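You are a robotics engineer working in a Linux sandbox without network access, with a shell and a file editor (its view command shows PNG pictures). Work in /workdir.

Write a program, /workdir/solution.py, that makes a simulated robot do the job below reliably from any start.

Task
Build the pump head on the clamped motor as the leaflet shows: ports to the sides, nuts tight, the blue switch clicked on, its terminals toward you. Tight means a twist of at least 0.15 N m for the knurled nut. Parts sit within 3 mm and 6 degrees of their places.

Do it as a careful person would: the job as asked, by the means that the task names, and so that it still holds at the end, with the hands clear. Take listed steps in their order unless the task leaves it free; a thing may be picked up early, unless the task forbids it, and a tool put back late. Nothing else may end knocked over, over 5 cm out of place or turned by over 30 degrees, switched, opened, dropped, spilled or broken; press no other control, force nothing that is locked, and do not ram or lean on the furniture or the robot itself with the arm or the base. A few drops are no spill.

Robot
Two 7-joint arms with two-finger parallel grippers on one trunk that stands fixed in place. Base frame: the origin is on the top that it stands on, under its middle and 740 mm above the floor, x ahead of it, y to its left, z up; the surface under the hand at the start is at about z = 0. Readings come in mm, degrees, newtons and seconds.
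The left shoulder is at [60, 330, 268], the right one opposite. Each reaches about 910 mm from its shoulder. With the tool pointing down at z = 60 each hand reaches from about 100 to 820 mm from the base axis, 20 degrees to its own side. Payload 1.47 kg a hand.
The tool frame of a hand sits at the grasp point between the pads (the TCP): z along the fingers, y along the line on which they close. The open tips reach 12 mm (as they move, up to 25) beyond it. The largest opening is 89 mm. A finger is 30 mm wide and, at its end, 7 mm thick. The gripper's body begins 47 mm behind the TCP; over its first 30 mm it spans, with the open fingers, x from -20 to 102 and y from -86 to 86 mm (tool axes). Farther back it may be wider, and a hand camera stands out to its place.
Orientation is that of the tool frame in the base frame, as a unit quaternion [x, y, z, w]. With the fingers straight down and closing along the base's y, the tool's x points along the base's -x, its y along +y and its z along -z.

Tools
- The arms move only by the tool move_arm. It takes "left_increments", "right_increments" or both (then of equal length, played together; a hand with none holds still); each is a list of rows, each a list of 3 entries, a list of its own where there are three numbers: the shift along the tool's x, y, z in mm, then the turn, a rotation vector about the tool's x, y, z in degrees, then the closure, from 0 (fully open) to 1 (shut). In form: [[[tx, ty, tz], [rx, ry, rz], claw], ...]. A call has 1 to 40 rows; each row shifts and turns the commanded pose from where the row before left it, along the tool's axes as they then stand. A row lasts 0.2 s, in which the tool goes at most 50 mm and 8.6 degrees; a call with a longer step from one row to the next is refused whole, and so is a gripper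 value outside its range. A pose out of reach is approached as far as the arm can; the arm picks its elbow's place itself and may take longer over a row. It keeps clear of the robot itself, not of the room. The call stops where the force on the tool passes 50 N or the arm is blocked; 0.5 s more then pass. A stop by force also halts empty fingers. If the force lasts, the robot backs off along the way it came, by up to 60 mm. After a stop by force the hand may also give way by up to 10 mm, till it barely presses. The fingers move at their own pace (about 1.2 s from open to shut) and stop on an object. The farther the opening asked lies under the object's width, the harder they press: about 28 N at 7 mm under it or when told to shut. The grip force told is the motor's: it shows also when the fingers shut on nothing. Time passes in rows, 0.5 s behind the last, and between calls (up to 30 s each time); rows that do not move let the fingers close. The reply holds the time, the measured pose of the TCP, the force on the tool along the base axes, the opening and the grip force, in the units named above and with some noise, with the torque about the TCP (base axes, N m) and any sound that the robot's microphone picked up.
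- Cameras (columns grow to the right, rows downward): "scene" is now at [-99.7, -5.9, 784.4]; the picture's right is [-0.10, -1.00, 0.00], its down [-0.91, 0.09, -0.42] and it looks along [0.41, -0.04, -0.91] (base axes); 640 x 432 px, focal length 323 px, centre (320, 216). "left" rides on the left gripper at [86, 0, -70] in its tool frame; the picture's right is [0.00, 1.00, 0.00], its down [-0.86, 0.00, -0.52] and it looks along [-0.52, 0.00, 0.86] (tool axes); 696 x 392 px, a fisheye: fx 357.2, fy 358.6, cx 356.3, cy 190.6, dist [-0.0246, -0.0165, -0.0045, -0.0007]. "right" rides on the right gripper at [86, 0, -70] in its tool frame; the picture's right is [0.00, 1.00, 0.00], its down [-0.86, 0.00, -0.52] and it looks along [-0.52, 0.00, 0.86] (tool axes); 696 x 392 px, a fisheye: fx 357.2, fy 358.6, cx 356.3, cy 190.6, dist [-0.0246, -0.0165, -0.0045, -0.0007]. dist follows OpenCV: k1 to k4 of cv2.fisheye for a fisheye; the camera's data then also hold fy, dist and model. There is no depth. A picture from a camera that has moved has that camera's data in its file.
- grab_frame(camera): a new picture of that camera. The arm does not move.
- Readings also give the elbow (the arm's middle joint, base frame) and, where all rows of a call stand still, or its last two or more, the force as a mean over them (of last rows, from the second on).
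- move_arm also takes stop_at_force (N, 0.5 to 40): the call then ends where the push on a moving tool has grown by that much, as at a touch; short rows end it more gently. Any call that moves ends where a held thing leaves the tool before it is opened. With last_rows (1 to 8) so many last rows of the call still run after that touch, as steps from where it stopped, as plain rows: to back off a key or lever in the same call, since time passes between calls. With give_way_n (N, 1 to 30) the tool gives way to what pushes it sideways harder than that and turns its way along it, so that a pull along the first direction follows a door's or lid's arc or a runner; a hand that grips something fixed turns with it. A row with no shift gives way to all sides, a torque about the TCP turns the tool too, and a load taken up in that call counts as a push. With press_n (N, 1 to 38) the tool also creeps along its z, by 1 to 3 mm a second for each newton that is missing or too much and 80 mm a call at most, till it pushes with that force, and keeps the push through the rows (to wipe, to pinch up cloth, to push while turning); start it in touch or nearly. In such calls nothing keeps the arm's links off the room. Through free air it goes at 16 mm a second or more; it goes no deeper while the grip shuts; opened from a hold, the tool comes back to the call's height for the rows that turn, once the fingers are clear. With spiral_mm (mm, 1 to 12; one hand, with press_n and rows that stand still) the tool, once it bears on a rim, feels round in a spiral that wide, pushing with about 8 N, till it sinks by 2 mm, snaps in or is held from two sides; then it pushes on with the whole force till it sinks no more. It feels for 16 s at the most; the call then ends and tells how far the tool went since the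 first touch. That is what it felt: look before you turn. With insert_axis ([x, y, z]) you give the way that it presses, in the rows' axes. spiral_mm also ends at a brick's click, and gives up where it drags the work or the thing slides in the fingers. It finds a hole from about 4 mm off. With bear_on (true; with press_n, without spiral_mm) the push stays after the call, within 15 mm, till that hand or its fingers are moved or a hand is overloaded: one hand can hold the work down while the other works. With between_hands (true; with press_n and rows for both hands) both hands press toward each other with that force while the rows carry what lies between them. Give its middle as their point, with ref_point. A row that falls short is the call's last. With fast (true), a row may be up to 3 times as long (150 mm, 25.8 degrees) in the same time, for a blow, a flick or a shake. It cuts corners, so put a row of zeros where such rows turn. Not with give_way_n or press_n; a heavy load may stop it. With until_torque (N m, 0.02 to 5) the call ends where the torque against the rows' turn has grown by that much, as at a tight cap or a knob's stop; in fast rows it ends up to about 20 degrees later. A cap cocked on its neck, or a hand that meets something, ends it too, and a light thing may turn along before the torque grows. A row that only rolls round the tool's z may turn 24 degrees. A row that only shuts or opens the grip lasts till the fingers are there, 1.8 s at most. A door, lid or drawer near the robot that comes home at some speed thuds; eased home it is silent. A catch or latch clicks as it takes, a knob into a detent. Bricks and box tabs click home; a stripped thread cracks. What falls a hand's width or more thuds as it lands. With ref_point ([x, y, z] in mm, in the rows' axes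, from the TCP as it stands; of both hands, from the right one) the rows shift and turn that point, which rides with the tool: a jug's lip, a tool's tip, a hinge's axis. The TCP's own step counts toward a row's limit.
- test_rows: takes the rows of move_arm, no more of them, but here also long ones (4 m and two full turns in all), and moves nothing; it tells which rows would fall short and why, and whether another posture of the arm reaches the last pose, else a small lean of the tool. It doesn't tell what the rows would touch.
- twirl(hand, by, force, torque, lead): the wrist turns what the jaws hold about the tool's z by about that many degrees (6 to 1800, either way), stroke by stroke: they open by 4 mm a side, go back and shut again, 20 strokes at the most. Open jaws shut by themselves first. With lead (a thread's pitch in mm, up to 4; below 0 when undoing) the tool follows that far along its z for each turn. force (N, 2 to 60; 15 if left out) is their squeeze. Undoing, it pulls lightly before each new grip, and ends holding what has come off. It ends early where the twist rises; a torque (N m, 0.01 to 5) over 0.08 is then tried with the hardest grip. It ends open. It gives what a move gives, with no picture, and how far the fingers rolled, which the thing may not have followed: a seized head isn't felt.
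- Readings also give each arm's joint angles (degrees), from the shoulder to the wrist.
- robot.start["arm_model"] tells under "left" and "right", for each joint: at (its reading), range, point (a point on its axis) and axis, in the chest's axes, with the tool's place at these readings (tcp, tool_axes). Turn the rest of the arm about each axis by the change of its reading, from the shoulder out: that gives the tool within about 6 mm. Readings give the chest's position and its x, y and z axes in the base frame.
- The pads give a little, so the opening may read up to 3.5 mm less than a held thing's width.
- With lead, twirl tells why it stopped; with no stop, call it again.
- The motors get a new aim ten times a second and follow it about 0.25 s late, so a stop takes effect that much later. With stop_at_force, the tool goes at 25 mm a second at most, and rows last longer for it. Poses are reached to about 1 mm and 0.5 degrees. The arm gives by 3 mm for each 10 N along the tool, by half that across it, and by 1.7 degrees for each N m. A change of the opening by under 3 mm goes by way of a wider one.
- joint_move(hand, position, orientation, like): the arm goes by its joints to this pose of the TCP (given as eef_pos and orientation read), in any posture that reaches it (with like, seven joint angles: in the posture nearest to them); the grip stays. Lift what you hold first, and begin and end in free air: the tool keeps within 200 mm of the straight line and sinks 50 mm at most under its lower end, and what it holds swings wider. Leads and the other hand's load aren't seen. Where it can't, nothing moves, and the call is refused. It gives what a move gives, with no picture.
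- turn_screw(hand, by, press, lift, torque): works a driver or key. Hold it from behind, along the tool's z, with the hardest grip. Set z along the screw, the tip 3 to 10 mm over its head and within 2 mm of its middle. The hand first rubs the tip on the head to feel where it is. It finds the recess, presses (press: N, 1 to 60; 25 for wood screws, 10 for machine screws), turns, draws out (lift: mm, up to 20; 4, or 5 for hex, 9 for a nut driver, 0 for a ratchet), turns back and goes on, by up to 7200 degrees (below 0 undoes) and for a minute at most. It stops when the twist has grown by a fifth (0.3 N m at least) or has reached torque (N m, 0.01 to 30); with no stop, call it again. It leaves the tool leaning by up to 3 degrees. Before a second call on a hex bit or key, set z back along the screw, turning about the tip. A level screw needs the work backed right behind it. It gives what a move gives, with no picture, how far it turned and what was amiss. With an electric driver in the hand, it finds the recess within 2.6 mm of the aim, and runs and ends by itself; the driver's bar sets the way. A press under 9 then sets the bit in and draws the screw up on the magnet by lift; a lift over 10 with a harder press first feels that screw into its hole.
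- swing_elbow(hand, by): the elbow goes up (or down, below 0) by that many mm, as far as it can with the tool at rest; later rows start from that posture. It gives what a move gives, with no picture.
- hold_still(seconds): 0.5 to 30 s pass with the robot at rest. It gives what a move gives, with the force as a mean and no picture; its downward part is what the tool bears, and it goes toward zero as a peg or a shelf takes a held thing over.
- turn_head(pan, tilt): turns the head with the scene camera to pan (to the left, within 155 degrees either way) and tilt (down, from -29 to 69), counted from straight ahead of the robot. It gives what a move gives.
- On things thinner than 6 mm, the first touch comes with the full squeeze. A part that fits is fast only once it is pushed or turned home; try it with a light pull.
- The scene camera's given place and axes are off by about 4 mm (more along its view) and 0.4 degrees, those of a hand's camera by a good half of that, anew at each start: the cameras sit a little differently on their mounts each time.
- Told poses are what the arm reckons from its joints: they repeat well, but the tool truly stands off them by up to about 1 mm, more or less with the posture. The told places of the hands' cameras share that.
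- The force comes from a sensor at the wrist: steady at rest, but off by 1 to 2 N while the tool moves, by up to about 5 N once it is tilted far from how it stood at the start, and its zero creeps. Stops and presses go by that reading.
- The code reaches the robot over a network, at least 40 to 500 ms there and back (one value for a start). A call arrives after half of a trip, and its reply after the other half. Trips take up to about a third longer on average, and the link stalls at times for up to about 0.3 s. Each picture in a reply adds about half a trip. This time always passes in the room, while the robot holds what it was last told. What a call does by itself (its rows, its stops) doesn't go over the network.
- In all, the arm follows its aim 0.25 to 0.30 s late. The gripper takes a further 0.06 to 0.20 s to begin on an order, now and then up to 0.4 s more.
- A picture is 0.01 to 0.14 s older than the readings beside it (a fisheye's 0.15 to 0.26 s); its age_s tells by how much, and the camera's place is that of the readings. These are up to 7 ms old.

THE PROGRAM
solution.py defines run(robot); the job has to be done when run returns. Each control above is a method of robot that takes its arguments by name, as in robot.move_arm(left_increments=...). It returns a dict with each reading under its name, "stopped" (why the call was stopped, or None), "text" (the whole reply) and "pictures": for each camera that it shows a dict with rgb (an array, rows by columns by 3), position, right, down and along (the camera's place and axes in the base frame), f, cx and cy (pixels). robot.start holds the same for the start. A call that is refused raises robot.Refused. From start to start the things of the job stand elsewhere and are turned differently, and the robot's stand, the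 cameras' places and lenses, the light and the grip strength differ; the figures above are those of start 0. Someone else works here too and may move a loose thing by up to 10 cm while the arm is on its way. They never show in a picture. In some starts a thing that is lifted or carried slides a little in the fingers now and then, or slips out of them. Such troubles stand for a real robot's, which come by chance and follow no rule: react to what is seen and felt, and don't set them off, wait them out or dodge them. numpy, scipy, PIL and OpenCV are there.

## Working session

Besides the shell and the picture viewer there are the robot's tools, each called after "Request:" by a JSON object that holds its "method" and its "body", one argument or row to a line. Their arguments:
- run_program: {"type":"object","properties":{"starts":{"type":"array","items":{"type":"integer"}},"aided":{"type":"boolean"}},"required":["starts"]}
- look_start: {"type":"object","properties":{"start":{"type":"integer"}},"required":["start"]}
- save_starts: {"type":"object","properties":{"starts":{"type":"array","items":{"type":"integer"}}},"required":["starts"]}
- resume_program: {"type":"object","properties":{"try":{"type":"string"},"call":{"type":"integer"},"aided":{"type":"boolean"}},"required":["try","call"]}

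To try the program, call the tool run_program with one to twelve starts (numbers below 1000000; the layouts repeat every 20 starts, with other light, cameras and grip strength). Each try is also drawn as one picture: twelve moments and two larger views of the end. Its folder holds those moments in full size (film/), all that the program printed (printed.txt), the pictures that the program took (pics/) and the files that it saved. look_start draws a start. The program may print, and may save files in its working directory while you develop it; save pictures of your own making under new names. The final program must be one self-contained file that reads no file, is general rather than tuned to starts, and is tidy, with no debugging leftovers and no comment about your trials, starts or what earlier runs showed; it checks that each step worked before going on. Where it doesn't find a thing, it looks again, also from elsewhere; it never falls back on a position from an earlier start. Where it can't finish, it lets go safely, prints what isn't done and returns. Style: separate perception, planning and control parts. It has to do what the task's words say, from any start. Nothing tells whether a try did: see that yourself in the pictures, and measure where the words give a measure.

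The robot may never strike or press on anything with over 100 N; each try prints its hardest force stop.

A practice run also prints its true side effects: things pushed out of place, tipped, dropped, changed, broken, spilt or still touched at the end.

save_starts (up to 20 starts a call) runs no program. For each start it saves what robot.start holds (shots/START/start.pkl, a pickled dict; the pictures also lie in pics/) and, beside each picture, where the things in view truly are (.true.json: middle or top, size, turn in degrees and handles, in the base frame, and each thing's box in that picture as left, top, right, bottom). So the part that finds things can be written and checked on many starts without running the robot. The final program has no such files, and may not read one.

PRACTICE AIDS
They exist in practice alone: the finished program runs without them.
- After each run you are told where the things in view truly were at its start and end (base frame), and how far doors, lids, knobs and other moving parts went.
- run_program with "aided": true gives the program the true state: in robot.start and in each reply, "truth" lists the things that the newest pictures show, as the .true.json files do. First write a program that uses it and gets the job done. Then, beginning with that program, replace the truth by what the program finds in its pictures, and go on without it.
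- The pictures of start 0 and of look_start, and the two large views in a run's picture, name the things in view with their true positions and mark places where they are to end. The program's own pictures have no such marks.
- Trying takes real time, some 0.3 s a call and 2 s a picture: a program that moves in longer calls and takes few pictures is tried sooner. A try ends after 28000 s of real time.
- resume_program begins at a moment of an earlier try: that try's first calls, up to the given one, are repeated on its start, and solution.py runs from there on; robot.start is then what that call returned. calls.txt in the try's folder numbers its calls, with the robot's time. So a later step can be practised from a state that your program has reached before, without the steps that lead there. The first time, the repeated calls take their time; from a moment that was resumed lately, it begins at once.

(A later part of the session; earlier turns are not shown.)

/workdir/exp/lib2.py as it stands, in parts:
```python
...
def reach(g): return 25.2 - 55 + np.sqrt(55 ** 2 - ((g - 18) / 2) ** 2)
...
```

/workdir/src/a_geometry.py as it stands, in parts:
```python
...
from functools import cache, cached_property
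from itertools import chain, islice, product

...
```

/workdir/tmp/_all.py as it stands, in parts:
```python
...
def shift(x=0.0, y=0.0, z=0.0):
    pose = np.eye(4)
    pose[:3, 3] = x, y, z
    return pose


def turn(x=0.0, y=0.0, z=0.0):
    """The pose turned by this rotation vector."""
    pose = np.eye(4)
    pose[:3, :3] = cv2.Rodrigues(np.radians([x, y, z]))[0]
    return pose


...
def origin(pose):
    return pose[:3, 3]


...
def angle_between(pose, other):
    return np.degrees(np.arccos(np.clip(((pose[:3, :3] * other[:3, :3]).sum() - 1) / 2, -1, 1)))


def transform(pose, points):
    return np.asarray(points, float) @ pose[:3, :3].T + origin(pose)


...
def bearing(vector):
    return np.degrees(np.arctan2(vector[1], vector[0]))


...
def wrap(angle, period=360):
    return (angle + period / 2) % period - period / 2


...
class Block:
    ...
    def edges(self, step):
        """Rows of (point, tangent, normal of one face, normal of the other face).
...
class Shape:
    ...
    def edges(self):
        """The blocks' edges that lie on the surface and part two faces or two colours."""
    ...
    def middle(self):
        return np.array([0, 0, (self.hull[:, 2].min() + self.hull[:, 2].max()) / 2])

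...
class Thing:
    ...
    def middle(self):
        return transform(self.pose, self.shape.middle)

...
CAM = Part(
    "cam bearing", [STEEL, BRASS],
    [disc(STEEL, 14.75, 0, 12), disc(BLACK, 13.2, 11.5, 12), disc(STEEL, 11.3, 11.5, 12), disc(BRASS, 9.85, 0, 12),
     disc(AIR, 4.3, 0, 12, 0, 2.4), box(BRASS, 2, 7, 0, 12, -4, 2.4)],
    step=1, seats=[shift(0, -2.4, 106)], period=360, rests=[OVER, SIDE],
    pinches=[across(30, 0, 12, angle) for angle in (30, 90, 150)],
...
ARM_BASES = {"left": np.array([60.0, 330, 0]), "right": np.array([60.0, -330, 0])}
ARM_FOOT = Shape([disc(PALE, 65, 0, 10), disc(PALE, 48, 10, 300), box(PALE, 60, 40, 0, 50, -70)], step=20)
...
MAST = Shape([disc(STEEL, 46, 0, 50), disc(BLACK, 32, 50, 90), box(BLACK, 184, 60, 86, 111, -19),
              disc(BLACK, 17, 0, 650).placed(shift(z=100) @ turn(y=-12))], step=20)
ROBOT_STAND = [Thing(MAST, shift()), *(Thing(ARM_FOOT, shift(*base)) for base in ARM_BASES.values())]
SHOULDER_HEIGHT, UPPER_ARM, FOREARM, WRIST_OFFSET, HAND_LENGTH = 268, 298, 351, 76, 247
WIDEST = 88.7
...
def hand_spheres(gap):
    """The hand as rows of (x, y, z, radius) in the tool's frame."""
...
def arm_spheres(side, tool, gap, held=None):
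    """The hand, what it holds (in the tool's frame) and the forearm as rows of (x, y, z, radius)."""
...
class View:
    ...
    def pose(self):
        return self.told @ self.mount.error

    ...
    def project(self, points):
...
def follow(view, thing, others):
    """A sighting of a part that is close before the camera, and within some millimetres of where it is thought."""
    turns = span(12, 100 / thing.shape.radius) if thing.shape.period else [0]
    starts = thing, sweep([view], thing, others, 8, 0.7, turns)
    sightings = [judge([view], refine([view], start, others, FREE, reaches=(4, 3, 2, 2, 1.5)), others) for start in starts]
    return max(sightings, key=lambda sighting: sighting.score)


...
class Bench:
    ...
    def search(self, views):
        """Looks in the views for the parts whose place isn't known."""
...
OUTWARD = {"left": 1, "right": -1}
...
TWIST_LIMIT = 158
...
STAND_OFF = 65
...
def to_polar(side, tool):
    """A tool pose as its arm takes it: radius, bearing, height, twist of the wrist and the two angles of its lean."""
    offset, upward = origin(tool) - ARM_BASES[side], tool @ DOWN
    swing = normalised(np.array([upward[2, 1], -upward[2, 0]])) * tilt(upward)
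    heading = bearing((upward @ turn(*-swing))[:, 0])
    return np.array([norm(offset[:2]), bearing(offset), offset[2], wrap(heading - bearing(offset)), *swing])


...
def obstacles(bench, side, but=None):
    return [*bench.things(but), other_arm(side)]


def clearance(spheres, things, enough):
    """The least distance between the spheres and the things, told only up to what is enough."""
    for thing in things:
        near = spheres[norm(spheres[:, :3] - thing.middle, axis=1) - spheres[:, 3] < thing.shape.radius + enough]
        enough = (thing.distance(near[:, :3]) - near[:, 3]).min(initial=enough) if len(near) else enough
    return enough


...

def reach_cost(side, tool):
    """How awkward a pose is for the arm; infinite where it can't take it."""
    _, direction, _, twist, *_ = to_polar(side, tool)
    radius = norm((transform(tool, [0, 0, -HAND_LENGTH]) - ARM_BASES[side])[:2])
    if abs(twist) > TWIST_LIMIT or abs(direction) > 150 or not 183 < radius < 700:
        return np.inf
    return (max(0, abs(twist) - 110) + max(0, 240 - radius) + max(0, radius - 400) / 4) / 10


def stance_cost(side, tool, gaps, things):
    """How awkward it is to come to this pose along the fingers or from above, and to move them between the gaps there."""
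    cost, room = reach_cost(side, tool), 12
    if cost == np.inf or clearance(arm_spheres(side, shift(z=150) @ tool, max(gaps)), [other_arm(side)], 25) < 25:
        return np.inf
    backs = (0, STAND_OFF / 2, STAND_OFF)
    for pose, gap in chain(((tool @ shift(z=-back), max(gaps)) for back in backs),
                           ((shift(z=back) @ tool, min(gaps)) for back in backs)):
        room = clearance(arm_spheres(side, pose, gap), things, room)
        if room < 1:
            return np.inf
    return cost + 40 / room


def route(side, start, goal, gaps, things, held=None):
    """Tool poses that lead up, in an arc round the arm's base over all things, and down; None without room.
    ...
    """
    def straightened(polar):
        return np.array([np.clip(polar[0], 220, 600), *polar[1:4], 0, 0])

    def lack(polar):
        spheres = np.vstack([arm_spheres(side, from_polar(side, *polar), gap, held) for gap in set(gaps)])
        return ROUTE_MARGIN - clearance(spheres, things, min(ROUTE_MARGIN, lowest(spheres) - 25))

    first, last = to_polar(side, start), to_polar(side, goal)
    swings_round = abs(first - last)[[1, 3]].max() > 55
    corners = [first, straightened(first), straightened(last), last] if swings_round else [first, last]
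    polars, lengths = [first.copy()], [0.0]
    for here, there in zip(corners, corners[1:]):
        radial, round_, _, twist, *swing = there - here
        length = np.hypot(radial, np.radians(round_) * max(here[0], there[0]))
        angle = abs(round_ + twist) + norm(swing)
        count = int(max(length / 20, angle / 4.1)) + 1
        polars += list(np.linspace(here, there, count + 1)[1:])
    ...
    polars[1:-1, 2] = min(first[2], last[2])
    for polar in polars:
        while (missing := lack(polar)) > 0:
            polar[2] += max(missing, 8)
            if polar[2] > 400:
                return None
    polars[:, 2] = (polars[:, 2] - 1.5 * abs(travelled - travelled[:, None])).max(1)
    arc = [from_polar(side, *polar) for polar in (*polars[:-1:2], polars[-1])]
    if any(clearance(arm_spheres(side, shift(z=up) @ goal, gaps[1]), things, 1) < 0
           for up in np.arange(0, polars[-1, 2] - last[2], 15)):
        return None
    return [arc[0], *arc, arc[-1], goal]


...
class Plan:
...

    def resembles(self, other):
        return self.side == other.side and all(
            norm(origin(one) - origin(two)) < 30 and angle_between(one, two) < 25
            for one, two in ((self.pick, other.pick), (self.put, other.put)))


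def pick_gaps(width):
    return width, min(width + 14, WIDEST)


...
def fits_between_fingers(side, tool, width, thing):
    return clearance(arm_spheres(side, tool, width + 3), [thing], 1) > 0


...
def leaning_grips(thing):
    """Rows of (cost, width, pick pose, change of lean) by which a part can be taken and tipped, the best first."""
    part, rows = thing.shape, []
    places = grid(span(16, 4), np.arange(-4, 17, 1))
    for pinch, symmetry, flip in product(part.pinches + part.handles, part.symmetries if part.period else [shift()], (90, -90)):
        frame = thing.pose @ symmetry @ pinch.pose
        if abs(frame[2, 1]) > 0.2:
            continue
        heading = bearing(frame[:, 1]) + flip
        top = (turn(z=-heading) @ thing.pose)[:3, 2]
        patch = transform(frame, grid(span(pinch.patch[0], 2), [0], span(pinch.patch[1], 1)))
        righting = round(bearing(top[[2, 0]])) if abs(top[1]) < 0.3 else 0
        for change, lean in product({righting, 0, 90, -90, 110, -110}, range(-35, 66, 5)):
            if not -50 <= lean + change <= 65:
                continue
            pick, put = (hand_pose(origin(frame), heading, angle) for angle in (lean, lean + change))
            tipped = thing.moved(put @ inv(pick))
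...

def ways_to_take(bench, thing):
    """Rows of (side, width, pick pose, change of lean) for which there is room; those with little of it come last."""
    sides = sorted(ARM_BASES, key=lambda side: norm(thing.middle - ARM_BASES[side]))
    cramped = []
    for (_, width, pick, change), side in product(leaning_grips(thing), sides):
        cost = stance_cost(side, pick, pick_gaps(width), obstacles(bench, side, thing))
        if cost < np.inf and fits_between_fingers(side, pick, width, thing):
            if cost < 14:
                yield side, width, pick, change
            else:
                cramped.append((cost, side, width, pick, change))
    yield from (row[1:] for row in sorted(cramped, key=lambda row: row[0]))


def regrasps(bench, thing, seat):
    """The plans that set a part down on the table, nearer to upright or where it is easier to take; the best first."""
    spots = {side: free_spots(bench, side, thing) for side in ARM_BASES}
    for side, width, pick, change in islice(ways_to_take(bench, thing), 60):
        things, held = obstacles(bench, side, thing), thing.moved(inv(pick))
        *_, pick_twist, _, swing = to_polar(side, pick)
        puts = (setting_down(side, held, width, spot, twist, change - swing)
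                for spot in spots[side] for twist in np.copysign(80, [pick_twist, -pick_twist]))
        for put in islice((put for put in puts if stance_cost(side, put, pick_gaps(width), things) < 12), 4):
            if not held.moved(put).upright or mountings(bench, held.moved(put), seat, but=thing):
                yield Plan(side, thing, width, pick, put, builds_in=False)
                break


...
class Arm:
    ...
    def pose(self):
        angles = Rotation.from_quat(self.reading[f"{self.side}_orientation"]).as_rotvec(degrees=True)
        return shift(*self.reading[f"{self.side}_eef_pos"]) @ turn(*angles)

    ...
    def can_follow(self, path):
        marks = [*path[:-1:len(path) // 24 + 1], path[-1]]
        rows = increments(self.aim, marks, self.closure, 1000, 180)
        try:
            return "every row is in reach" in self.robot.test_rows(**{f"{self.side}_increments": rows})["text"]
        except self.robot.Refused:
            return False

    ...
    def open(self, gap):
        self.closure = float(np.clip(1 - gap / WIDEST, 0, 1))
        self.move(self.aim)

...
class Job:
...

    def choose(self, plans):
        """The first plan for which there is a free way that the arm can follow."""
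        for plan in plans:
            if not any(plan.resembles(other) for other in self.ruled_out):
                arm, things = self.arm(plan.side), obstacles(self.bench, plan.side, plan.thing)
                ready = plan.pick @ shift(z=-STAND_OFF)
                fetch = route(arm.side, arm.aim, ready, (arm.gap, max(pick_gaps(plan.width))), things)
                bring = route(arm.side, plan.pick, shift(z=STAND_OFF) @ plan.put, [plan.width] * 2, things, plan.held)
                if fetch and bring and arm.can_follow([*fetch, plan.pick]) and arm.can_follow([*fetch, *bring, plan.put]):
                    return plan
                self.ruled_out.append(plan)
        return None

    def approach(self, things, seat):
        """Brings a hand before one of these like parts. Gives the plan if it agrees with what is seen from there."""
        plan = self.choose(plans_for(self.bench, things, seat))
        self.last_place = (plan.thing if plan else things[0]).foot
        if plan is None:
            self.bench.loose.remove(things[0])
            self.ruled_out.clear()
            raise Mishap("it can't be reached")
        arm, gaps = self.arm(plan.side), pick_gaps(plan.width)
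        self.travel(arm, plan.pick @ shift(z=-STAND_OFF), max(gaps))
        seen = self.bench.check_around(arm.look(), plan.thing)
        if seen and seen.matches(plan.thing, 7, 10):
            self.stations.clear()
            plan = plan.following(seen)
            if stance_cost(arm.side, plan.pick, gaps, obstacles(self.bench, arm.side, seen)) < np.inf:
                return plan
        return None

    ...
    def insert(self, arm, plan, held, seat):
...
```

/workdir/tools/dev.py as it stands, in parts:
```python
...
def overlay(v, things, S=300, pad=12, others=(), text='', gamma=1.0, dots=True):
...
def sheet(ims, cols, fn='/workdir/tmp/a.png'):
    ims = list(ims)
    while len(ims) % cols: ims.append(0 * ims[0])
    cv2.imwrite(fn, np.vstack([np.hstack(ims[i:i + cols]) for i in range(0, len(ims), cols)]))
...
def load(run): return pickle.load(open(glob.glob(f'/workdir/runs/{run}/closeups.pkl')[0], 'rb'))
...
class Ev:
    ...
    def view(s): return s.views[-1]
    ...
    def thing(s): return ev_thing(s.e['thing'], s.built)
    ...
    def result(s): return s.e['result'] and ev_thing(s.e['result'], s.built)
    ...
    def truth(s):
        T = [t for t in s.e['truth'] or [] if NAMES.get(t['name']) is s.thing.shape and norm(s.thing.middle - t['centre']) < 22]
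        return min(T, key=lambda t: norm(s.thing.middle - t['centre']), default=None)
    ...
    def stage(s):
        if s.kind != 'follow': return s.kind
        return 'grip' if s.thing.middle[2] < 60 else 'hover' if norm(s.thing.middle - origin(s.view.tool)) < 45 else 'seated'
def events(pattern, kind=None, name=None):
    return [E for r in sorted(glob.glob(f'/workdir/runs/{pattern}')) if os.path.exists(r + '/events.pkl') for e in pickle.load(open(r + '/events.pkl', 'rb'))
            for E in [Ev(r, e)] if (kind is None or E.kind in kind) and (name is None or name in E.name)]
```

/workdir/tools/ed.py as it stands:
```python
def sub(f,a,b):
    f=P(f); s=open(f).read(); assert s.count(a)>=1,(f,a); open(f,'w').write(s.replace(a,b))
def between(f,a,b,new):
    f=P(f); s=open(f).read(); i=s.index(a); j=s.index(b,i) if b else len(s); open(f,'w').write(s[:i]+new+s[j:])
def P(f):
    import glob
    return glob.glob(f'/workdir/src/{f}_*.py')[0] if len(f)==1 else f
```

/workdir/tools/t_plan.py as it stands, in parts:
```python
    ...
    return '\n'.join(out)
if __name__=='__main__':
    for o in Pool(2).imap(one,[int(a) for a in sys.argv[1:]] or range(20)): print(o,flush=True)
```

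```bash
cd /workdir; cat > tmp/r1.py <<'E'
import sys; sys.path.insert(0,'/workdir/tools')
from dev import *
import re, collections
D=[d for f in glob.glob('runs/021*/reach.pkl') for d in pickle.load(open(f,'rb'))]
print(len(D), 'no route', sum(d[5] is None for d in D))
ok=lambda t:'every row is in reach' in t
print('closure', collections.Counter(tuple(map(ok,d[6])) for d in D if d[6]))
R=[]
for side,p,twist,lean,gap,marks,texts,cost in D:
    if not texts: continue
    t=texts[0]; pick=marks[-1]; S=arm_spheres(side,pick,gap); foot=ROBOT_STAND[1 if side=='left' else 2]; n=len(hand_spheres(gap))
    pol=to_polar(side,pick); fr=norm((transform(pick,[0,0,-HAND_LENGTH])-ARM_BASES[side])[:2])
    f=dict(side=side[0],p=p[:2].round().astype(int),r=round(pol[0]),b=round(pol[1]*OUTWARD[side]),tw=round(twist*OUTWARD[side]),lean=round(lean),gap=gap,fr=round(fr),foot=round(clearance(S[:n],[foot],99)),mast=round(clearance(S[:n],[ROBOT_STAND[0]],99)),fmast=round(clearance(S[n:],[ROBOT_STAND[0]],99)))
    if not ok(t):
        m=re.search(r'short: row ([\d, ]+) \(row \d+: ([^;]*); short by ([\d.]+) mm and ([\d.]+)',t)
        rows=[int(x)-len(marks) for x in m[1].split(',')] if m else None
        f['why']=(rows,m[2][-22:],float(m[3]),float(m[4])) if m else t[:150]
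    R.append(f)
pickle.dump(R,open('tmp/R.pkl','wb'))
print(collections.Counter(f['why'][1] if 'why' in f else 'ok' for f in R))
for k in ('foot','mast','fmast'):
    o=[x for x in ('foot','mast','fmast') if x!=k]
    print(k,[(lo,sum('why' in f for f in G),len(G)) for lo in range(0,100,10) for G in [[f for f in R if lo<=f[k]<lo+10 and min(f[x] for x in o)>50]]])
for f in [f for f in R if 'why' in f][:45]: print(*f.values())
E
python3 tmp/r1.py
```

```text
938 no route 14
closure Counter({(True,): 515, (False,): 202, (True, True): 148, (False, False): 59})
Counter({'ok': 663, " meet the robot's body": 259, 'uld meet the other arm': 2})
foot [(0, 67, 74), (10, 69, 78), (20, 43, 80), (30, 35, 96), (40, 13, 79), (50, 3, 74), (60, 1, 65), (70, 0, 38), (80, 0, 29), (90, 0, 42)]
mast [(0, 14, 61), (10, 8, 48), (20, 3, 44), (30, 0, 43), (40, 0, 38), (50, 0, 19), (60, 0, 10), (70, 0, 11), (80, 0, 6), (90, 3, 202)]
fmast [(0, 0, 0), (10, 0, 0), (20, 0, 0), (30, 0, 0), (40, 0, 0), (50, 0, 1), (60, 0, 1), (70, 0, 2), (80, 0, 3), (90, 3, 237)]
l [188 278] 138 -22 91 42 83 216 16 99 97 ([0], " meet the robot's body", 43.0, 0.0)
l [149 266] 110 -36 -48 -29 30 209 15 99 99 ([0], " meet the robot's body", 33.0, 0.0)
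r [  80 -218] 114 -80 106 60 30 269 25 61 99 ([0], " meet the robot's body", 35.0, 0.0)
l [166 308] 109 -12 45 -26 83 202 14 99 99 ([0], " meet the robot's body", 49.0, 0.0)
r [ 156 -321] 97 -6 136 58 83 287 3 99 99 ([0], " meet the robot's body", 34.0, 0.0)
r [ 161 -313] 103 -9 -91 49 30 213 7 99 99 ([-3, -2, -1, 0], " meet the robot's body", 15.0, 7.0)
l [138 194] 157 -60 -70 43 30 185 44 99 99 ([-2, -1, 0], " meet the robot's body", 6.0, 4.0)
r [  44 -246] 85 -101 -5 -32 83 217 19 72 99 ([0], " meet the robot's body", 23.0, 0.0)
l [161 444] 153 49 72 48 30 199 41 99 99 ([0], " meet the robot's body", 64.0, 0.0)
l [171 418] 141 38 -70 65 83 221 2 99 99 ([0], " meet the robot's body", 58.0, 0.0)
l [206 299] 149 -12 -80 41 83 200 16 99 99 ([0], " meet the robot's body", 45.0, 0.0)
r [  37 -419] 92 105 134 48 30 256 3 99 99 ([0], " meet the robot's body", 33.0, 0.0)
r [  46 -239] 92 -99 -143 44 30 250 4 71 99 ([0], " meet the robot's body", 30.0, 0.0)
l [ 24 208] 127 -106 131 24 30 206 30 99 99 ([0], " meet the robot's body", 11.0, 0.0)
l [148 368] 96 24 -117 64 30 278 4 99 99 ([0], " meet the robot's body", 45.0, 0.0)
r [ 26 -95] 237 -98 -80 -32 30 289 99 2 99 ([-2, -1, 0], " meet the robot's body", 20.0, 14.0)
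l [148 193] 163 -57 93 -31 83 201 33 99 99 ([0], " meet the robot's body", 9.0, 0.0)
r [  53 -207] 123 -93 127 46 30 269 29 69 99 ([0], " meet the robot's body", 4.0, 0.0)
l [ 88 226] 108 -75 -108 48 30 239 18 99 99 ([0], " meet the robot's body", 65.0, 0.0)
r [ 103 -432] 111 67 110 46 30 239 21 99 99 ([0], " meet the robot's body", 57.0, 0.0)
r [  21 -101] 233 -100 83 -19 30 255 99 11 99 ([0], " meet the robot's body", 34.0, 0.0)
l [ 20 428] 106 112 -131 39 83 239 11 99 99 ([0], " meet the robot's body", 46.0, 0.0)
r [-15 138] 474 -99 -111 7 30 486 99 47 15 ([-2, -1, 0], 'uld meet the other arm', 8.0, 5.0)
l [62 83] 247 -90 -141 0 30 247 99 6 99 ([0], " meet the robot's body", 33.0, 0.0)
r [  85 -422] 95 75 -143 56 83 286 8 99 99 ([0], " meet the robot's body", 11.0, 0.0)
l [175 269] 130 -28 54 -26 83 214 22 99 99 ([0], " meet the robot's body", 16.0, 0.0)
r [  95 -194] 140 -76 -84 63 83 248 18 99 99 ([0], " meet the robot's body", 33.0, 0.0)
l [ 40 452] 123 99 -92 52 30 234 28 99 99 ([0], " meet the robot's body", 64.0, 0.0)
r [  94 -460] 135 75 74 59 30 218 26 99 99 ([-2, -1, 0], " meet the robot's body", 5.0, 3.0)
l [ -2 395] 90 134 150 45 30 256 3 99 99 ([0], " meet the robot's body", 9.0, 0.0)
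r [ 119 -450] 134 64 88 63 30 254 36 99 99 ([0], " meet the robot's body", 31.0, 0.0)
r [  55 -215] 115 -93 -77 -33 30 194 20 99 99 ([-2, -1, 0], " meet the robot's body", 7.0, 2.0)
l [ 15 430] 109 114 113 39 30 221 19 99 99 ([0], " meet the robot's body", 27.0, 0.0)
r [  42 -444] 116 99 -120 58 30 285 24 99 99 ([0], " meet the robot's body", 16.0, 0.0)
r [ 182 -454] 174 46 -62 64 30 208 48 99 99 ([0], " meet the robot's body", 37.0, 0.0)
r [   6 -462] 142 112 -91 36 83 205 17 99 99 ([0], " meet the robot's body", 37.0, 0.0)
r [  95 -227] 109 -71 149 29 30 219 5 91 99 ([0], " meet the robot's body", 30.0, 0.0)
r [  28 -213] 121 -105 98 61 30 263 31 99 99 ([0], " meet the robot's body", 64.0, 0.0)
l [ 26 107] 225 -99 -92 57 30 312 99 19 99 ([0], " meet the robot's body", 11.0, 0.0)
l [-14 256] 105 -135 -118 40 30 226 14 68 99 ([0], " meet the robot's body", 50.0, 0.0)
r [ 158 -312] 99 -10 19 -33 83 232 20 99 99 ([0], " meet the robot's body", 14.0, 0.0)
l [175 315] 116 -7 -91 57 30 239 21 99 99 ([-2, -1, 0], " meet the robot's body", 9.0, 5.0)
l [ 58 244] 86 -91 31 -28 30 196 1 99 99 ([0], " meet the robot's body", 47.0, 0.0)
r [  24 -439] 115 108 93 44 30 212 18 99 99 ([0], " meet the robot's body", 57.0, 0.0)
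l [149 319] 90 -7 -16 -35 30 229 6 99 99 ([0], " meet the robot's body", 20.0, 0.0)
```

```bash
cd /workdir; cat > tmp/r2.py <<'E'
import sys; sys.path.insert(0,'/workdir/tools')
from dev import *
R=pickle.load(open('tmp/R.pkl','rb'))
print('ok with r<118: r b tw lean fr foot')
print([(f['r'],f['b'],f['tw'],f['lean'],f['fr'],f['foot']) for f in sorted(R,key=lambda f:f['r']) if 'why' not in f and f['r']<118])
D=[d for f in glob.glob('runs/021*/reach.pkl') for d in pickle.load(open(f,'rb')) if d[6]]
y=np.array(['every row is in reach' in d[6][0] for d in D]); mast=np.array([min(f['mast'],f['fmast']) for f in R]); foot=np.array([f['foot'] for f in R])
P=np.array([d[5][-1] for d in D]); B=np.array([ARM_BASES[d[0]] for d in D])
def rad(pts,B): # min radial distance over pts
    W=np.einsum('nij,kj->nki',P[:,:3,:3],np.atleast_2d(pts))+P[:,None,:3,3]-B[:,None]
    return norm(W[...,:2],axis=-1).min(1)
sel=mast>25
cands=[(x,yy,z) for x in (-40,-20,0,20,40,60,86,105) for yy in (0,30,50,70,90) for z in (10,-20,-45,-70,-100,-130,-170,-210,-247,-290)]
F=np.array([rad([(x,yy,z),(x,-yy,z)],B) for x,yy,z in cands])
alive=sel.copy()
for it in range(6):
    best=max(((((F[i]<t)&alive&~y).sum()-4*((F[i]<t)&alive&y).sum(),i,t) for i in range(len(cands)) for t in range(20,260,3)))
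    _,i,t=best; m=(F[i]<t)&alive; alive&=~m
    print(cands[i],t,'bad',(m&~y).sum(),'good',(m&y).sum(),'left bad',(alive&~y).sum(),'of',alive.sum())
S=[arm_spheres(d[0],d[5][-1],89)[:-4] for d in D]
c=np.array([clearance(s,[Thing(ARM_FOOT,shift(*b))],99) for s,b in zip(S,B)])
print([(lo,(~y[m]).sum(),m.sum()) for lo in range(-10,70,5) for m in [sel&(c>=lo)&(c<lo+5)]])
c=np.array([clearance(s,ROBOT_STAND[:1],99) for s,b in zip(S,B)])
print([(lo,int((~y[m]).sum()),int(m.sum())) for lo in range(-20,50,5) for m in [(foot>60)&(c>=lo)&(c<lo+5)]])
E
python3 tmp/r2.py | sed 's/np.int64//g'
```

```text
ok with r<118: r b tw lean fr foot
[(88, 93, 3, -29, 209, 6), (89, 62, 12, -28, 205, 5), (90, -14, 3, -31, 216, 22), (90, 14, 4, -26, 200, 6), (91, 67, 28, -29, 204, 4), (92, 110, -20, -34, 225, 6), (93, 61, 20, -30, 213, 6), (97, -24, -5, -29, 215, 10), (98, -72, -24, -29, 212, 7), (99, -112, -152, 46, 268, 10), (103, 124, 4, -31, 228, 15), (104, 67, -139, 59, 298, 12), (105, -59, -22, -24, 200, 13), (109, -25, 9, -27, 219, 19), (111, 114, -37, -33, 233, 16), (112, 38, -157, 40, 265, 22), (113, -43, 156, 60, 321, 23), (113, 71, 153, 54, 306, 22), (115, -47, 155, 44, 280, 28), (116, 36, -139, 55, 300, 24), (116, 40, -157, 58, 319, 26), (117, -104, 148, 30, 232, 15), (117, -39, -9, -21, 205, 28), (117, 81, 43, -24, 202, 17)]
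(0, 50, -20) 98 bad 182 good 12 left bad 53 of 584
(20, 30, -20) 101 bad 20 good 2 left bad 33 of 562
(20, 90, -100) 74 bad 10 good 0 left bad 23 of 552
(0, 0, -20) 98 bad 2 good 0 left bad 21 of 550
(40, 70, 10) 50 bad 1 good 0 left bad 20 of 549
(0, 90, -100) 74 bad 1 good 0 left bad 19 of 548
[(-10, (10), (10)), (-5, (19), (19)), (0, (43), (43)), (5, (39), (39)), (10, (35), (38)), (15, (31), (47)), (20, (35), (56)), (25, (5), (34)), (30, (3), (58)), (35, (1), (46)), (40, (0), (58)), (45, (0), (43)), (50, (0), (41)), (55, (0), (33)), (60, (0), (36)), (65, (0), (26))]
[(-20, 4, 9), (-15, 10, 12), (-10, 5, 11), (-5, 3, 11), (0, 2, 26), (5, 2, 37), (10, 0, 23), (15, 0, 22), (20, 0, 23), (25, 0, 18), (30, 1, 26), (35, 0, 13), (40, 0, 14), (45, 0, 10)]
```

```bash
cd /workdir; cat >> tmp/r2.py <<'E'
c=np.array([(norm((s[:,:3]-b)[:,:2],axis=1)-s[:,3]).min() for s,b in zip(S,B)])
print([(lo,int((~y[m]).sum()),int(m.sum())) for lo in range(56,100,2) for m in [sel&(c>=lo)&(c<lo+2)]])
cm=np.array([clearance(s,ROBOT_STAND[:1],99) for s,b in zip(S,B)])
for f,a,b in zip(R,c,cm):
    if 'why' in f and a>73 and b>3: print(*f.values(),round(a),round(b))
E
python3 tmp/r2.py | tail -n +11
```

```text
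[(56, 21, 21), (58, 14, 14), (60, 14, 15), (62, 16, 18), (64, 9, 11), (66, 10, 14), (68, 9, 12), (70, 22, 29), (72, 5, 14), (74, 11, 17), (76, 4, 10), (78, 4, 16), (80, 4, 23), (82, 1, 16), (84, 2, 17), (86, 0, 12), (88, 1, 25), (90, 0, 26), (92, 0, 19), (94, 0, 16), (96, 0, 17), (98, 0, 18)]
r [  44 -246] 85 -101 -5 -32 83 217 19 72 99 ([0], " meet the robot's body", 23.0, 0.0) 76 72
l [ 24 208] 127 -106 131 24 30 206 30 99 99 ([0], " meet the robot's body", 11.0, 0.0) 78 78
l [148 193] 163 -57 93 -31 83 201 33 99 99 ([0], " meet the robot's body", 9.0, 0.0) 78 99
r [-15 138] 474 -99 -111 7 30 486 99 47 15 ([-2, -1, 0], 'uld meet the other arm', 8.0, 5.0) 393 31
l [175 269] 130 -28 54 -26 83 214 22 99 99 ([0], " meet the robot's body", 16.0, 0.0) 79 99
r [ 158 -312] 99 -10 19 -33 83 232 20 99 99 ([0], " meet the robot's body", 14.0, 0.0) 77 99
l [ 78 153] 178 -84 -59 52 30 185 51 91 99 ([0], " meet the robot's body", 64.0, 0.0) 75 89
r [ 153 -392] 112 34 -33 -34 30 240 17 99 99 ([0], " meet the robot's body", 16.0, 0.0) 75 99
r [ 197 -316] 138 -6 99 62 30 276 47 99 41 ([0], " meet the robot's body", 16.0, 0.0) 81 99
r [ -15 -189] 160 -118 92 56 30 264 49 99 99 ([-8, -7], " meet the robot's body", 43.0, 3.0) 89 91
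r [   3 -207] 136 -115 -73 -35 30 223 45 99 99 ([0], " meet the robot's body", 33.0, 0.0) 75 91
r [ 168 -393] 125 30 -57 -22 83 192 17 99 99 ([0], " meet the robot's body", 38.0, 0.0) 73 99
l [150 376] 101 27 -19 -28 83 213 19 99 99 ([0], " meet the robot's body", 19.0, 0.0) 77 99
r [ 179 -304] 122 -12 -129 54 30 293 30 99 99 ([0], " meet the robot's body", 16.0, 0.0) 73 99
r [ 159 -409] 127 38 127 39 83 254 23 99 99 ([0], " meet the robot's body", 12.0, 0.0) 76 99
l [214 253] 172 -27 -76 64 83 245 36 99 99 ([0], " meet the robot's body", 16.0, 0.0) 82 99
l [107 445] 125 68 127 42 83 259 22 99 99 ([0], " meet the robot's body", 4.0, 0.0) 74 99
r [ 143 -442] 139 54 100 46 30 244 47 99 99 ([0], " meet the robot's body", 9.0, 0.0) 76 99
l [ -13 -112] 448 -99 -106 20 30 478 99 28 58 ([-2, -1, 0], 'uld meet the other arm', 6.0, 4.0) 370 8
l [180 356] 122 12 133 36 30 245 26 99 99 ([0], " meet the robot's body", 22.0, 0.0) 75 99
l [235 285] 181 -14 68 65 83 228 37 62 61 ([0], " meet the robot's body", 18.0, 0.0) 82 62
l [186 341] 126 5 124 39 30 249 31 99 99 ([0], " meet the robot's body", 23.0, 0.0) 75 99
r [ 191 -326] 131 -2 120 25 83 205 22 99 99 ([0], " meet the robot's body", 19.0, 0.0) 78 99
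r [  -1 -441] 127 119 -130 23 30 202 31 99 99 ([0], " meet the robot's body", 11.0, 0.0) 78 99
r [ 209 -416] 172 30 76 64 83 246 37 99 99 ([0], " meet the robot's body", 5.0, 0.0) 82 99
l [127 477] 162 65 83 33 83 198 30 99 99 ([0], " meet the robot's body", 9.0, 0.0) 75 99
l [ -3 396] 92 134 -2 -31 30 219 8 99 99 ([0], " meet the robot's body", 12.0, 0.0) 84 99
l [  9 472] 151 110 79 -25 30 199 52 99 99 ([0], " meet the robot's body", 4.0, 0.0) 75 99
l [181 189] 186 -49 -65 59 30 217 62 99 99 ([0], " meet the robot's body", 42.0, 0.0) 86 99
l [44 93] 238 -94 -145 -1 83 233 99 7 99 ([0], " meet the robot's body", 24.0, 0.0) 151 6
l [185 295] 129 -16 -130 24 30 209 33 99 99 ([0], " meet the robot's body", 15.0, 0.0) 81 99
r [ 158 -410] 127 39 -121 28 30 211 32 99 99 ([0], " meet the robot's body", 9.0, 0.0) 74 99
l [175 279] 126 -24 -116 64 83 299 17 99 99 ([0], " meet the robot's body", 23.0, 0.0) 73 99
```

```bash
cd /workdir; python3 - <<'E'
exec(open('/workdir/tools/ed.py').read())
between('f','def reach_cost','def stance_cost','''def reach_cost(side, tool):
    """How awkward a pose is for the arm; infinite where it can't take it.

    The robot keeps the hand, reckoned as wide open, well off the arm's own column.
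    """
    _, direction, _, twist, *_ = to_polar(side, tool)
    hand = hand_spheres(WIDEST)
    off_column = (norm((transform(tool, hand[:, :3]) - ARM_BASES[side])[:, :2], axis=1) - hand[:, 3]).min()
    radius = norm((transform(tool, [0, 0, -HAND_LENGTH]) - ARM_BASES[side])[:2])
    if abs(twist) > TWIST_LIMIT or abs(direction) > 150 or not 183 < radius < 700 or off_column < 70:
        return np.inf
    strain = max(0, abs(twist) - 110) + max(0, 240 - radius) + max(0, radius - 400) / 4
    return strain / 10 + 1.5 * max(0, 88 - off_column)


''')
sub('f','''    first, last = to_polar(side, start), to_polar(side, goal)
''','''    things = [thing for thing in things if thing is not ARM_FEET[side]]
    first, last = to_polar(side, start), to_polar(side, goal)
''')
sub('f','''    if any(clearance(arm_spheres(side, shift(z=up) @ goal, gaps[1]), things, 1) < 0
           for up in np.arange(0, polars[-1, 2] - last[2], 15)):
        return None
''','''    ascent = [(shift(z=up) @ start, gaps[0]) for up in np.arange(STAND_OFF, polars[0, 2] - first[2], 15)]
    descent = [(shift(z=up) @ goal, gaps[1]) for up in np.arange(0, polars[-1, 2] - last[2], 15)]
    if any(clearance(arm_spheres(side, pose, gap), things, 1) < 0 for pose, gap in ascent + descent):
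        return None
''')
sub('b','''ROBOT_STAND = [Thing(MAST, shift()), *(Thing(ARM_FOOT, shift(*base)) for base in ARM_BASES.values())]''',
'''ARM_FEET = {side: Thing(ARM_FOOT, shift(*base)) for side, base in ARM_BASES.items()}
ROBOT_STAND = [Thing(MAST, shift()), *ARM_FEET.values()]''')
sub('f','''    for pinch, symmetry, flip in product(part.pinches + part.handles, part.symmetries if part.period else [shift()], (90, -90)):
        frame = thing.pose @ symmetry @ pinch.pose
        if abs(frame[2, 1]) > 0.2:
            continue
''','''    symmetries = part.symmetries[:None if part.period else 12 if abs(thing.pose[2, 2]) > 0.95 else 1]
    for pinch, symmetry, flip in product(part.pinches + part.handles, symmetries, (90, -90)):
        frame = thing.pose @ symmetry @ pinch.pose
        if abs(frame[2, 1]) > 0.2:
            continue
''')
between('f','''    def resembles(self, other):''','def pick_gaps','''    def resembles(self, other):
        return self.side == other.side and alike(self.pick, other.pick, 30, 25) and alike(self.put, other.put, 30, 25)

    def needs(self, side, tool):
        return self.side == side and any(alike(tool, pose, 8, 8) for pose in (self.pick, self.put))


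''')
between('f','def ways_to_take','def regrasps','''def ways_to_take(bench, thing):
    """Rows of (side, width, pick pose, change of lean) for which there is room; those with little of it come last."""
    sides = sorted(ARM_BASES, key=lambda side: norm(thing.middle - ARM_BASES[side]))
    cramped = []
    for (_, width, pick, change), side in product(leaning_grips(thing), sides):
        cost = stance_cost(side, pick, pick_gaps(width), obstacles(bench, side, thing))
        if cost < np.inf and fits_between_fingers(side, pick, width, thing):
            if cost < 14:
                yield side, width, pick, change
            else:
                cramped.append((cost, side, width, pick, change))
    yield from (row[1:] for row in sorted(cramped, key=lambda row: row[0]))


''')
between('h','    def choose','    def approach','''    def choose(self, plans):
        """The first plan for which there is a free way that the arm can follow."""
        barred = []
        for plan in takewhile(lambda _: len(barred) < 40, plans):
            if any(map(plan.resembles, self.ruled_out)) or any(plan.needs(*stance) for stance in barred):
                continue
            arm, things = self.arm(plan.side), obstacles(self.bench, plan.side, plan.thing)
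            ready = plan.pick @ shift(z=-STAND_OFF)
            fetch = route(arm.side, arm.aim, ready, (arm.gap, max(pick_gaps(plan.width))), things)
            if not (fetch and arm.can_follow([*fetch, plan.pick])):
                barred.append((arm.side, plan.pick))
                continue
            bring = route(arm.side, plan.pick, shift(z=STAND_OFF) @ plan.put, [plan.width] * 2, things, plan.held)
            if bring and arm.can_follow([*fetch, *bring, plan.put]):
                return plan
            barred.append((arm.side, plan.put if bring else plan.pick))
        return None

''')
sub('a','from itertools import chain, islice, product','from itertools import chain, islice, product, takewhile')
E
sed -n 40,90p src/a_geometry.py
```

```text
def about(point, motion):
    """The motion with its turn taken about this point."""
    return shift(*point) @ motion @ shift(*-point)


def angle_between(pose, other):
    return np.degrees(np.arccos(np.clip(((pose[:3, :3] * other[:3, :3]).sum() - 1) / 2, -1, 1)))


def transform(pose, points):
    return np.asarray(points, float) @ pose[:3, :3].T + origin(pose)


def normalised(vectors):
    return vectors / (norm(vectors, axis=-1, keepdims=True) + 1e-12)


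def bearing(vector):
    return np.degrees(np.arctan2(vector[1], vector[0]))


def tilt(pose):
    return np.degrees(np.arccos(np.clip(pose[2, 2], -1, 1)))


def ramp(values, none, full):
    return np.clip((values - none) / (full - none), 0, 1)


def wrap(angle, period=360):
    return (angle + period / 2) % period - period / 2


def span(reach, step):
    """Evenly spaced values from -reach to reach, with zero among them."""
    count = int(np.ceil(reach / step))
    return np.linspace(-reach, reach, 2 * count + 1)


def grid(*axes):
    return np.stack(np.meshgrid(*axes, indexing="ij"), -1).reshape(-1, len(axes)).astype(float)
```

```bash
cd /workdir; grep -h -E "(follow|identify) cam" runs/01[78]*/log.txt | python3 -c "
import sys,re
for l in sys.stdin:
    m=re.findall(r'yaw (-?[\d.]+)',l); e=re.search(r' e ([\d.]+) c ([\d.]+)',l); z=re.search(r' z ([\d.]+)',l)
    if len(m)==2: print(l.split()[0],l.split()[2][:3],'z',z[1],'err %.1f'%((float(m[0])-float(m[1])+180)%360-180),e[1],end=' | ')
"
```

```text
Traceback (most recent call last):
  File "<string>", line 5, in <module>
    if len(m)==2: print(l.split()[0],l.split()[2][:3],'z',z[1],'err %.1f'%((float(m[0])-float(m[1])+180)%360-180),e[1],end=' | ')
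                                                          ~^^^
TypeError: 'NoneType' object is not subscriptable
```

```bash
cd /workdir; python3 - <<'E'
exec(open('/workdir/tools/ed.py').read())
sub('a','''def transform(pose''','''def alike(pose, other, distance, angle):
    return norm(origin(pose) - origin(other)) < distance and angle_between(pose, other) < angle


def transform(pose''')
E
cat > tmp/cam1.py <<'E'
import sys; sys.path.insert(0,'/workdir/tools')
from dev import *
ims=[]
for E in events('01[78]*',('follow','identify'),'cam'):
    if not E.truth or not E.result or E.stage=='seated': continue
    err=wrap(bearing(E.result.pose[:,0])-E.truth['yaw']-90)
    print(E.tag,E.stage,'%.1f'%err,end=' | ')
    if E.stage!='identify' and (abs(err)>2.5): ims.append(overlay(E.view,E.result,S=260,pad=2,others=E.others,text=f'{E.tag} {E.stage} {err:.1f}'))
sheet(ims[:12],4)
E
python3 tmp/cam1.py
```

```text
017:0:108 identify -0.4 | 017:0:117 identify 0.2 | 017:0:131 identify 0.3 | 017:0:154 identify -0.5 | 017:0:170 identify 0.4 | 017:10:102 identify -40.6 | 017:10:107 identify -2.5 | 017:10:112 identify -3.8 | 017:10:118 grip 0.2 | 017:10:122 hover 2.4 | 017:10:158 identify 139.2 | 017:10:164 hover 143.4 | 017:10:211 identify 0.5 | 017:10:217 grip -2.5 | 017:10:228 identify 2.9 | 017:10:234 grip 4.5 | 017:10:238 hover 5.3 | 017:10:272 identify 125.1 | 017:10:281 identify -10.8 | 017:10:413 identify -85.5 | 017:10:429 identify 22.9 | 017:10:434 identify -6.5 | 017:10:439 identify 0.4 | 017:10:445 hover -10.2 | 017:10:456 identify -5.4 | 017:10:461 identify 2.8 | 017:10:467 grip 3.3 | 017:10:471 hover 3.4 | 017:10:507 identify -170.5 | 017:10:512 identify -21.5 | 017:3:108 identify -5.5 | 017:3:114 grip 0.8 | 017:3:125 identify 3.7 | 017:3:131 grip 0.5 | 017:3:135 hover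 3.8 | 017:3:204 identify -57.6 | 017:3:213 identify 18.8 | 017:3:265 identify -13.6 | 017:3:349 identify -175.9 | 017:7:108 identify 2.2 | 017:7:113 identify -2.1 | 017:7:119 grip 3.3 | 017:7:134 identify 177.8 | 017:7:139 identify -177.9 | 017:7:145 grip -177.9 | 017:7:164 identify -178.3 | 017:7:169 identify -178.3 | 017:7:175 grip -179.4 | 017:7:186 identify 9.0 | 017:7:191 identify -4.1 | 017:7:196 identify -1.8 | 017:7:202 grip 0.4 | 017:7:206 hover -4.7 | 017:7:218 identify 3.7 | 017:7:224 grip 2.8 | 017:7:228 hover 0.1 | 018:0:106 identify -0.0 | 018:0:111 identify -2.5 | 018:0:117 grip 1.3 | 018:0:128 identify -0.8 | 018:0:134 grip -1.8 | 018:0:138 hover -2.7 | 018:1:104 identify 0.4 | 018:1:110 grip 2.5 | 018:1:114 hover -14.0 | 018:1:128 identify 0.9 | 018:1:159 identify 1.3 | 018:1:165 grip -4.6 | 018:1:169 hover -11.0 | 018:1:183 identify 1.2 | 018:1:189 grip 2.1 | 018:1:193 hover 2.5 | 018:3:108 identify -2.2 | 018:3:114 grip 0.5 | 018:3:125 identify -0.0 | 018:3:131 grip 1.4 | 018:3:135 hover 0.3 | 018:5:106 identify -2.8 | 018:5:111 identify -10.1 | 018:5:134 identify -1.5 | 018:5:140 grip -0.9 | 018:5:144 hover -6.0 | 018:6:108 identify -2.2 | 018:6:114 grip -4.2 | 018:6:131 identify -3.1 | 018:6:137 grip -4.8 | 018:6:141 hover 0.3 | 018:6:161 hover -4.9 | 018:9:108 identify 1.8 | 018:9:113 identify -2.2 | 018:9:119 grip 5.6 | 018:9:123 hover 4.8 | 
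```

View /workdir/tmp/a.png

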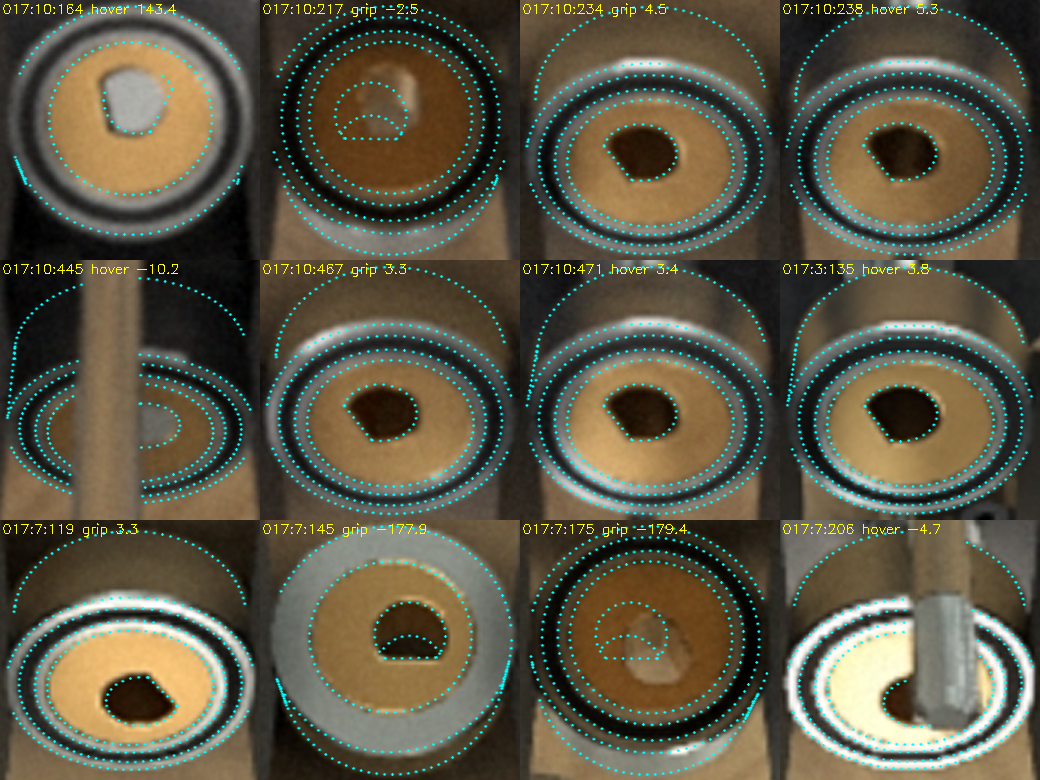

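```bash
cd /workdir; cat > tmp/cam2.py <<'E'
import sys; sys.path.insert(0,'/workdir/tools')
from dev import *
EV=[]
for E in events('01[78]*',('follow','identify'),'cam'):
    if not E.truth or not E.result or E.stage=='seated' or E.truth['tilt']>3 or not E.result.upright: continue
    err=wrap(bearing(E.result.pose[:,0])-E.truth['yaw']-90)
    if abs(err)>7 or E.stage=='hover' or E.result.middle[2]>50: continue
    T=Thing(CAM,E.result.pose@turn(z=-err)); eye=transform(inv(T.pose),E.view.eye)
    EV.append((bearing(eye),E,T,err,eye))
EV.sort(key=lambda r:r[0])
if __name__=='__main__':
  ims=[]
  for b,E,T,err,eye in EV:
    print(E.stage[0],round(b),'%.1f'%err,end=' | ')
    if E.stage!='grip': continue
    g=np.linspace(-11,11,200); P=np.stack([*np.meshgrid(g,-g),np.full((200,200),12.)],-1)
    im=cv2.remap(np.ascontiguousarray(E.view.rgb[...,::-1]),E.view.project(transform(T.pose,P)).astype(np.float32),None,cv2.INTER_CUBIC)
    for p in CAM.edges[0]:
        if p[2]>11.9: cv2.circle(im,(int((p[0]+11)/22*199*16),int((11-p[1])/22*199*16)),12,(255,255,0),-1,cv2.LINE_AA,4)
    cv2.putText(im,f'{b:.0f} {err:.1f}',(2,13),0,.45,(0,255,255)); ims.append(im)
  sheet(ims[:20],5)
E
python3 tmp/cam2.py
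```

```text
g -180 2.1 | i -127 -1.5 | i -123 0.4 | i -123 -1.8 | g -123 5.6 | g -122 3.3 | g -122 -0.9 | g -121 0.4 | g -119 2.5 | i -119 -2.2 | i -117 -2.1 | i -110 -4.1 | i -106 1.8 | i -96 2.2 | i -8 1.3 | g 1 -4.6 | i 3 0.9 | i 5 -2.8 | i 20 -2.5 | i 47 -2.2 | i 49 -0.4 | i 53 2.8 | g 56 -4.8 | g 56 0.2 | i 57 -3.8 | g 57 -4.2 | i 57 -0.8 | i 57 -0.5 | i 57 3.7 | g 58 -1.8 | i 58 0.4 | i 59 0.3 | i 59 -3.1 | i 59 0.2 | g 61 1.4 | i 61 2.9 | g 62 3.3 | i 62 -0.0 | g 63 4.5 | g 64 0.5 | g 65 2.8 | i 65 3.7 | i 75 -5.4 | g 86 1.3 | i 89 -2.5 | i 92 -0.0 | g 115 0.8 | i 118 -5.5 | g 119 0.5 | i 120 -2.2 | i 171 1.2 | 
```

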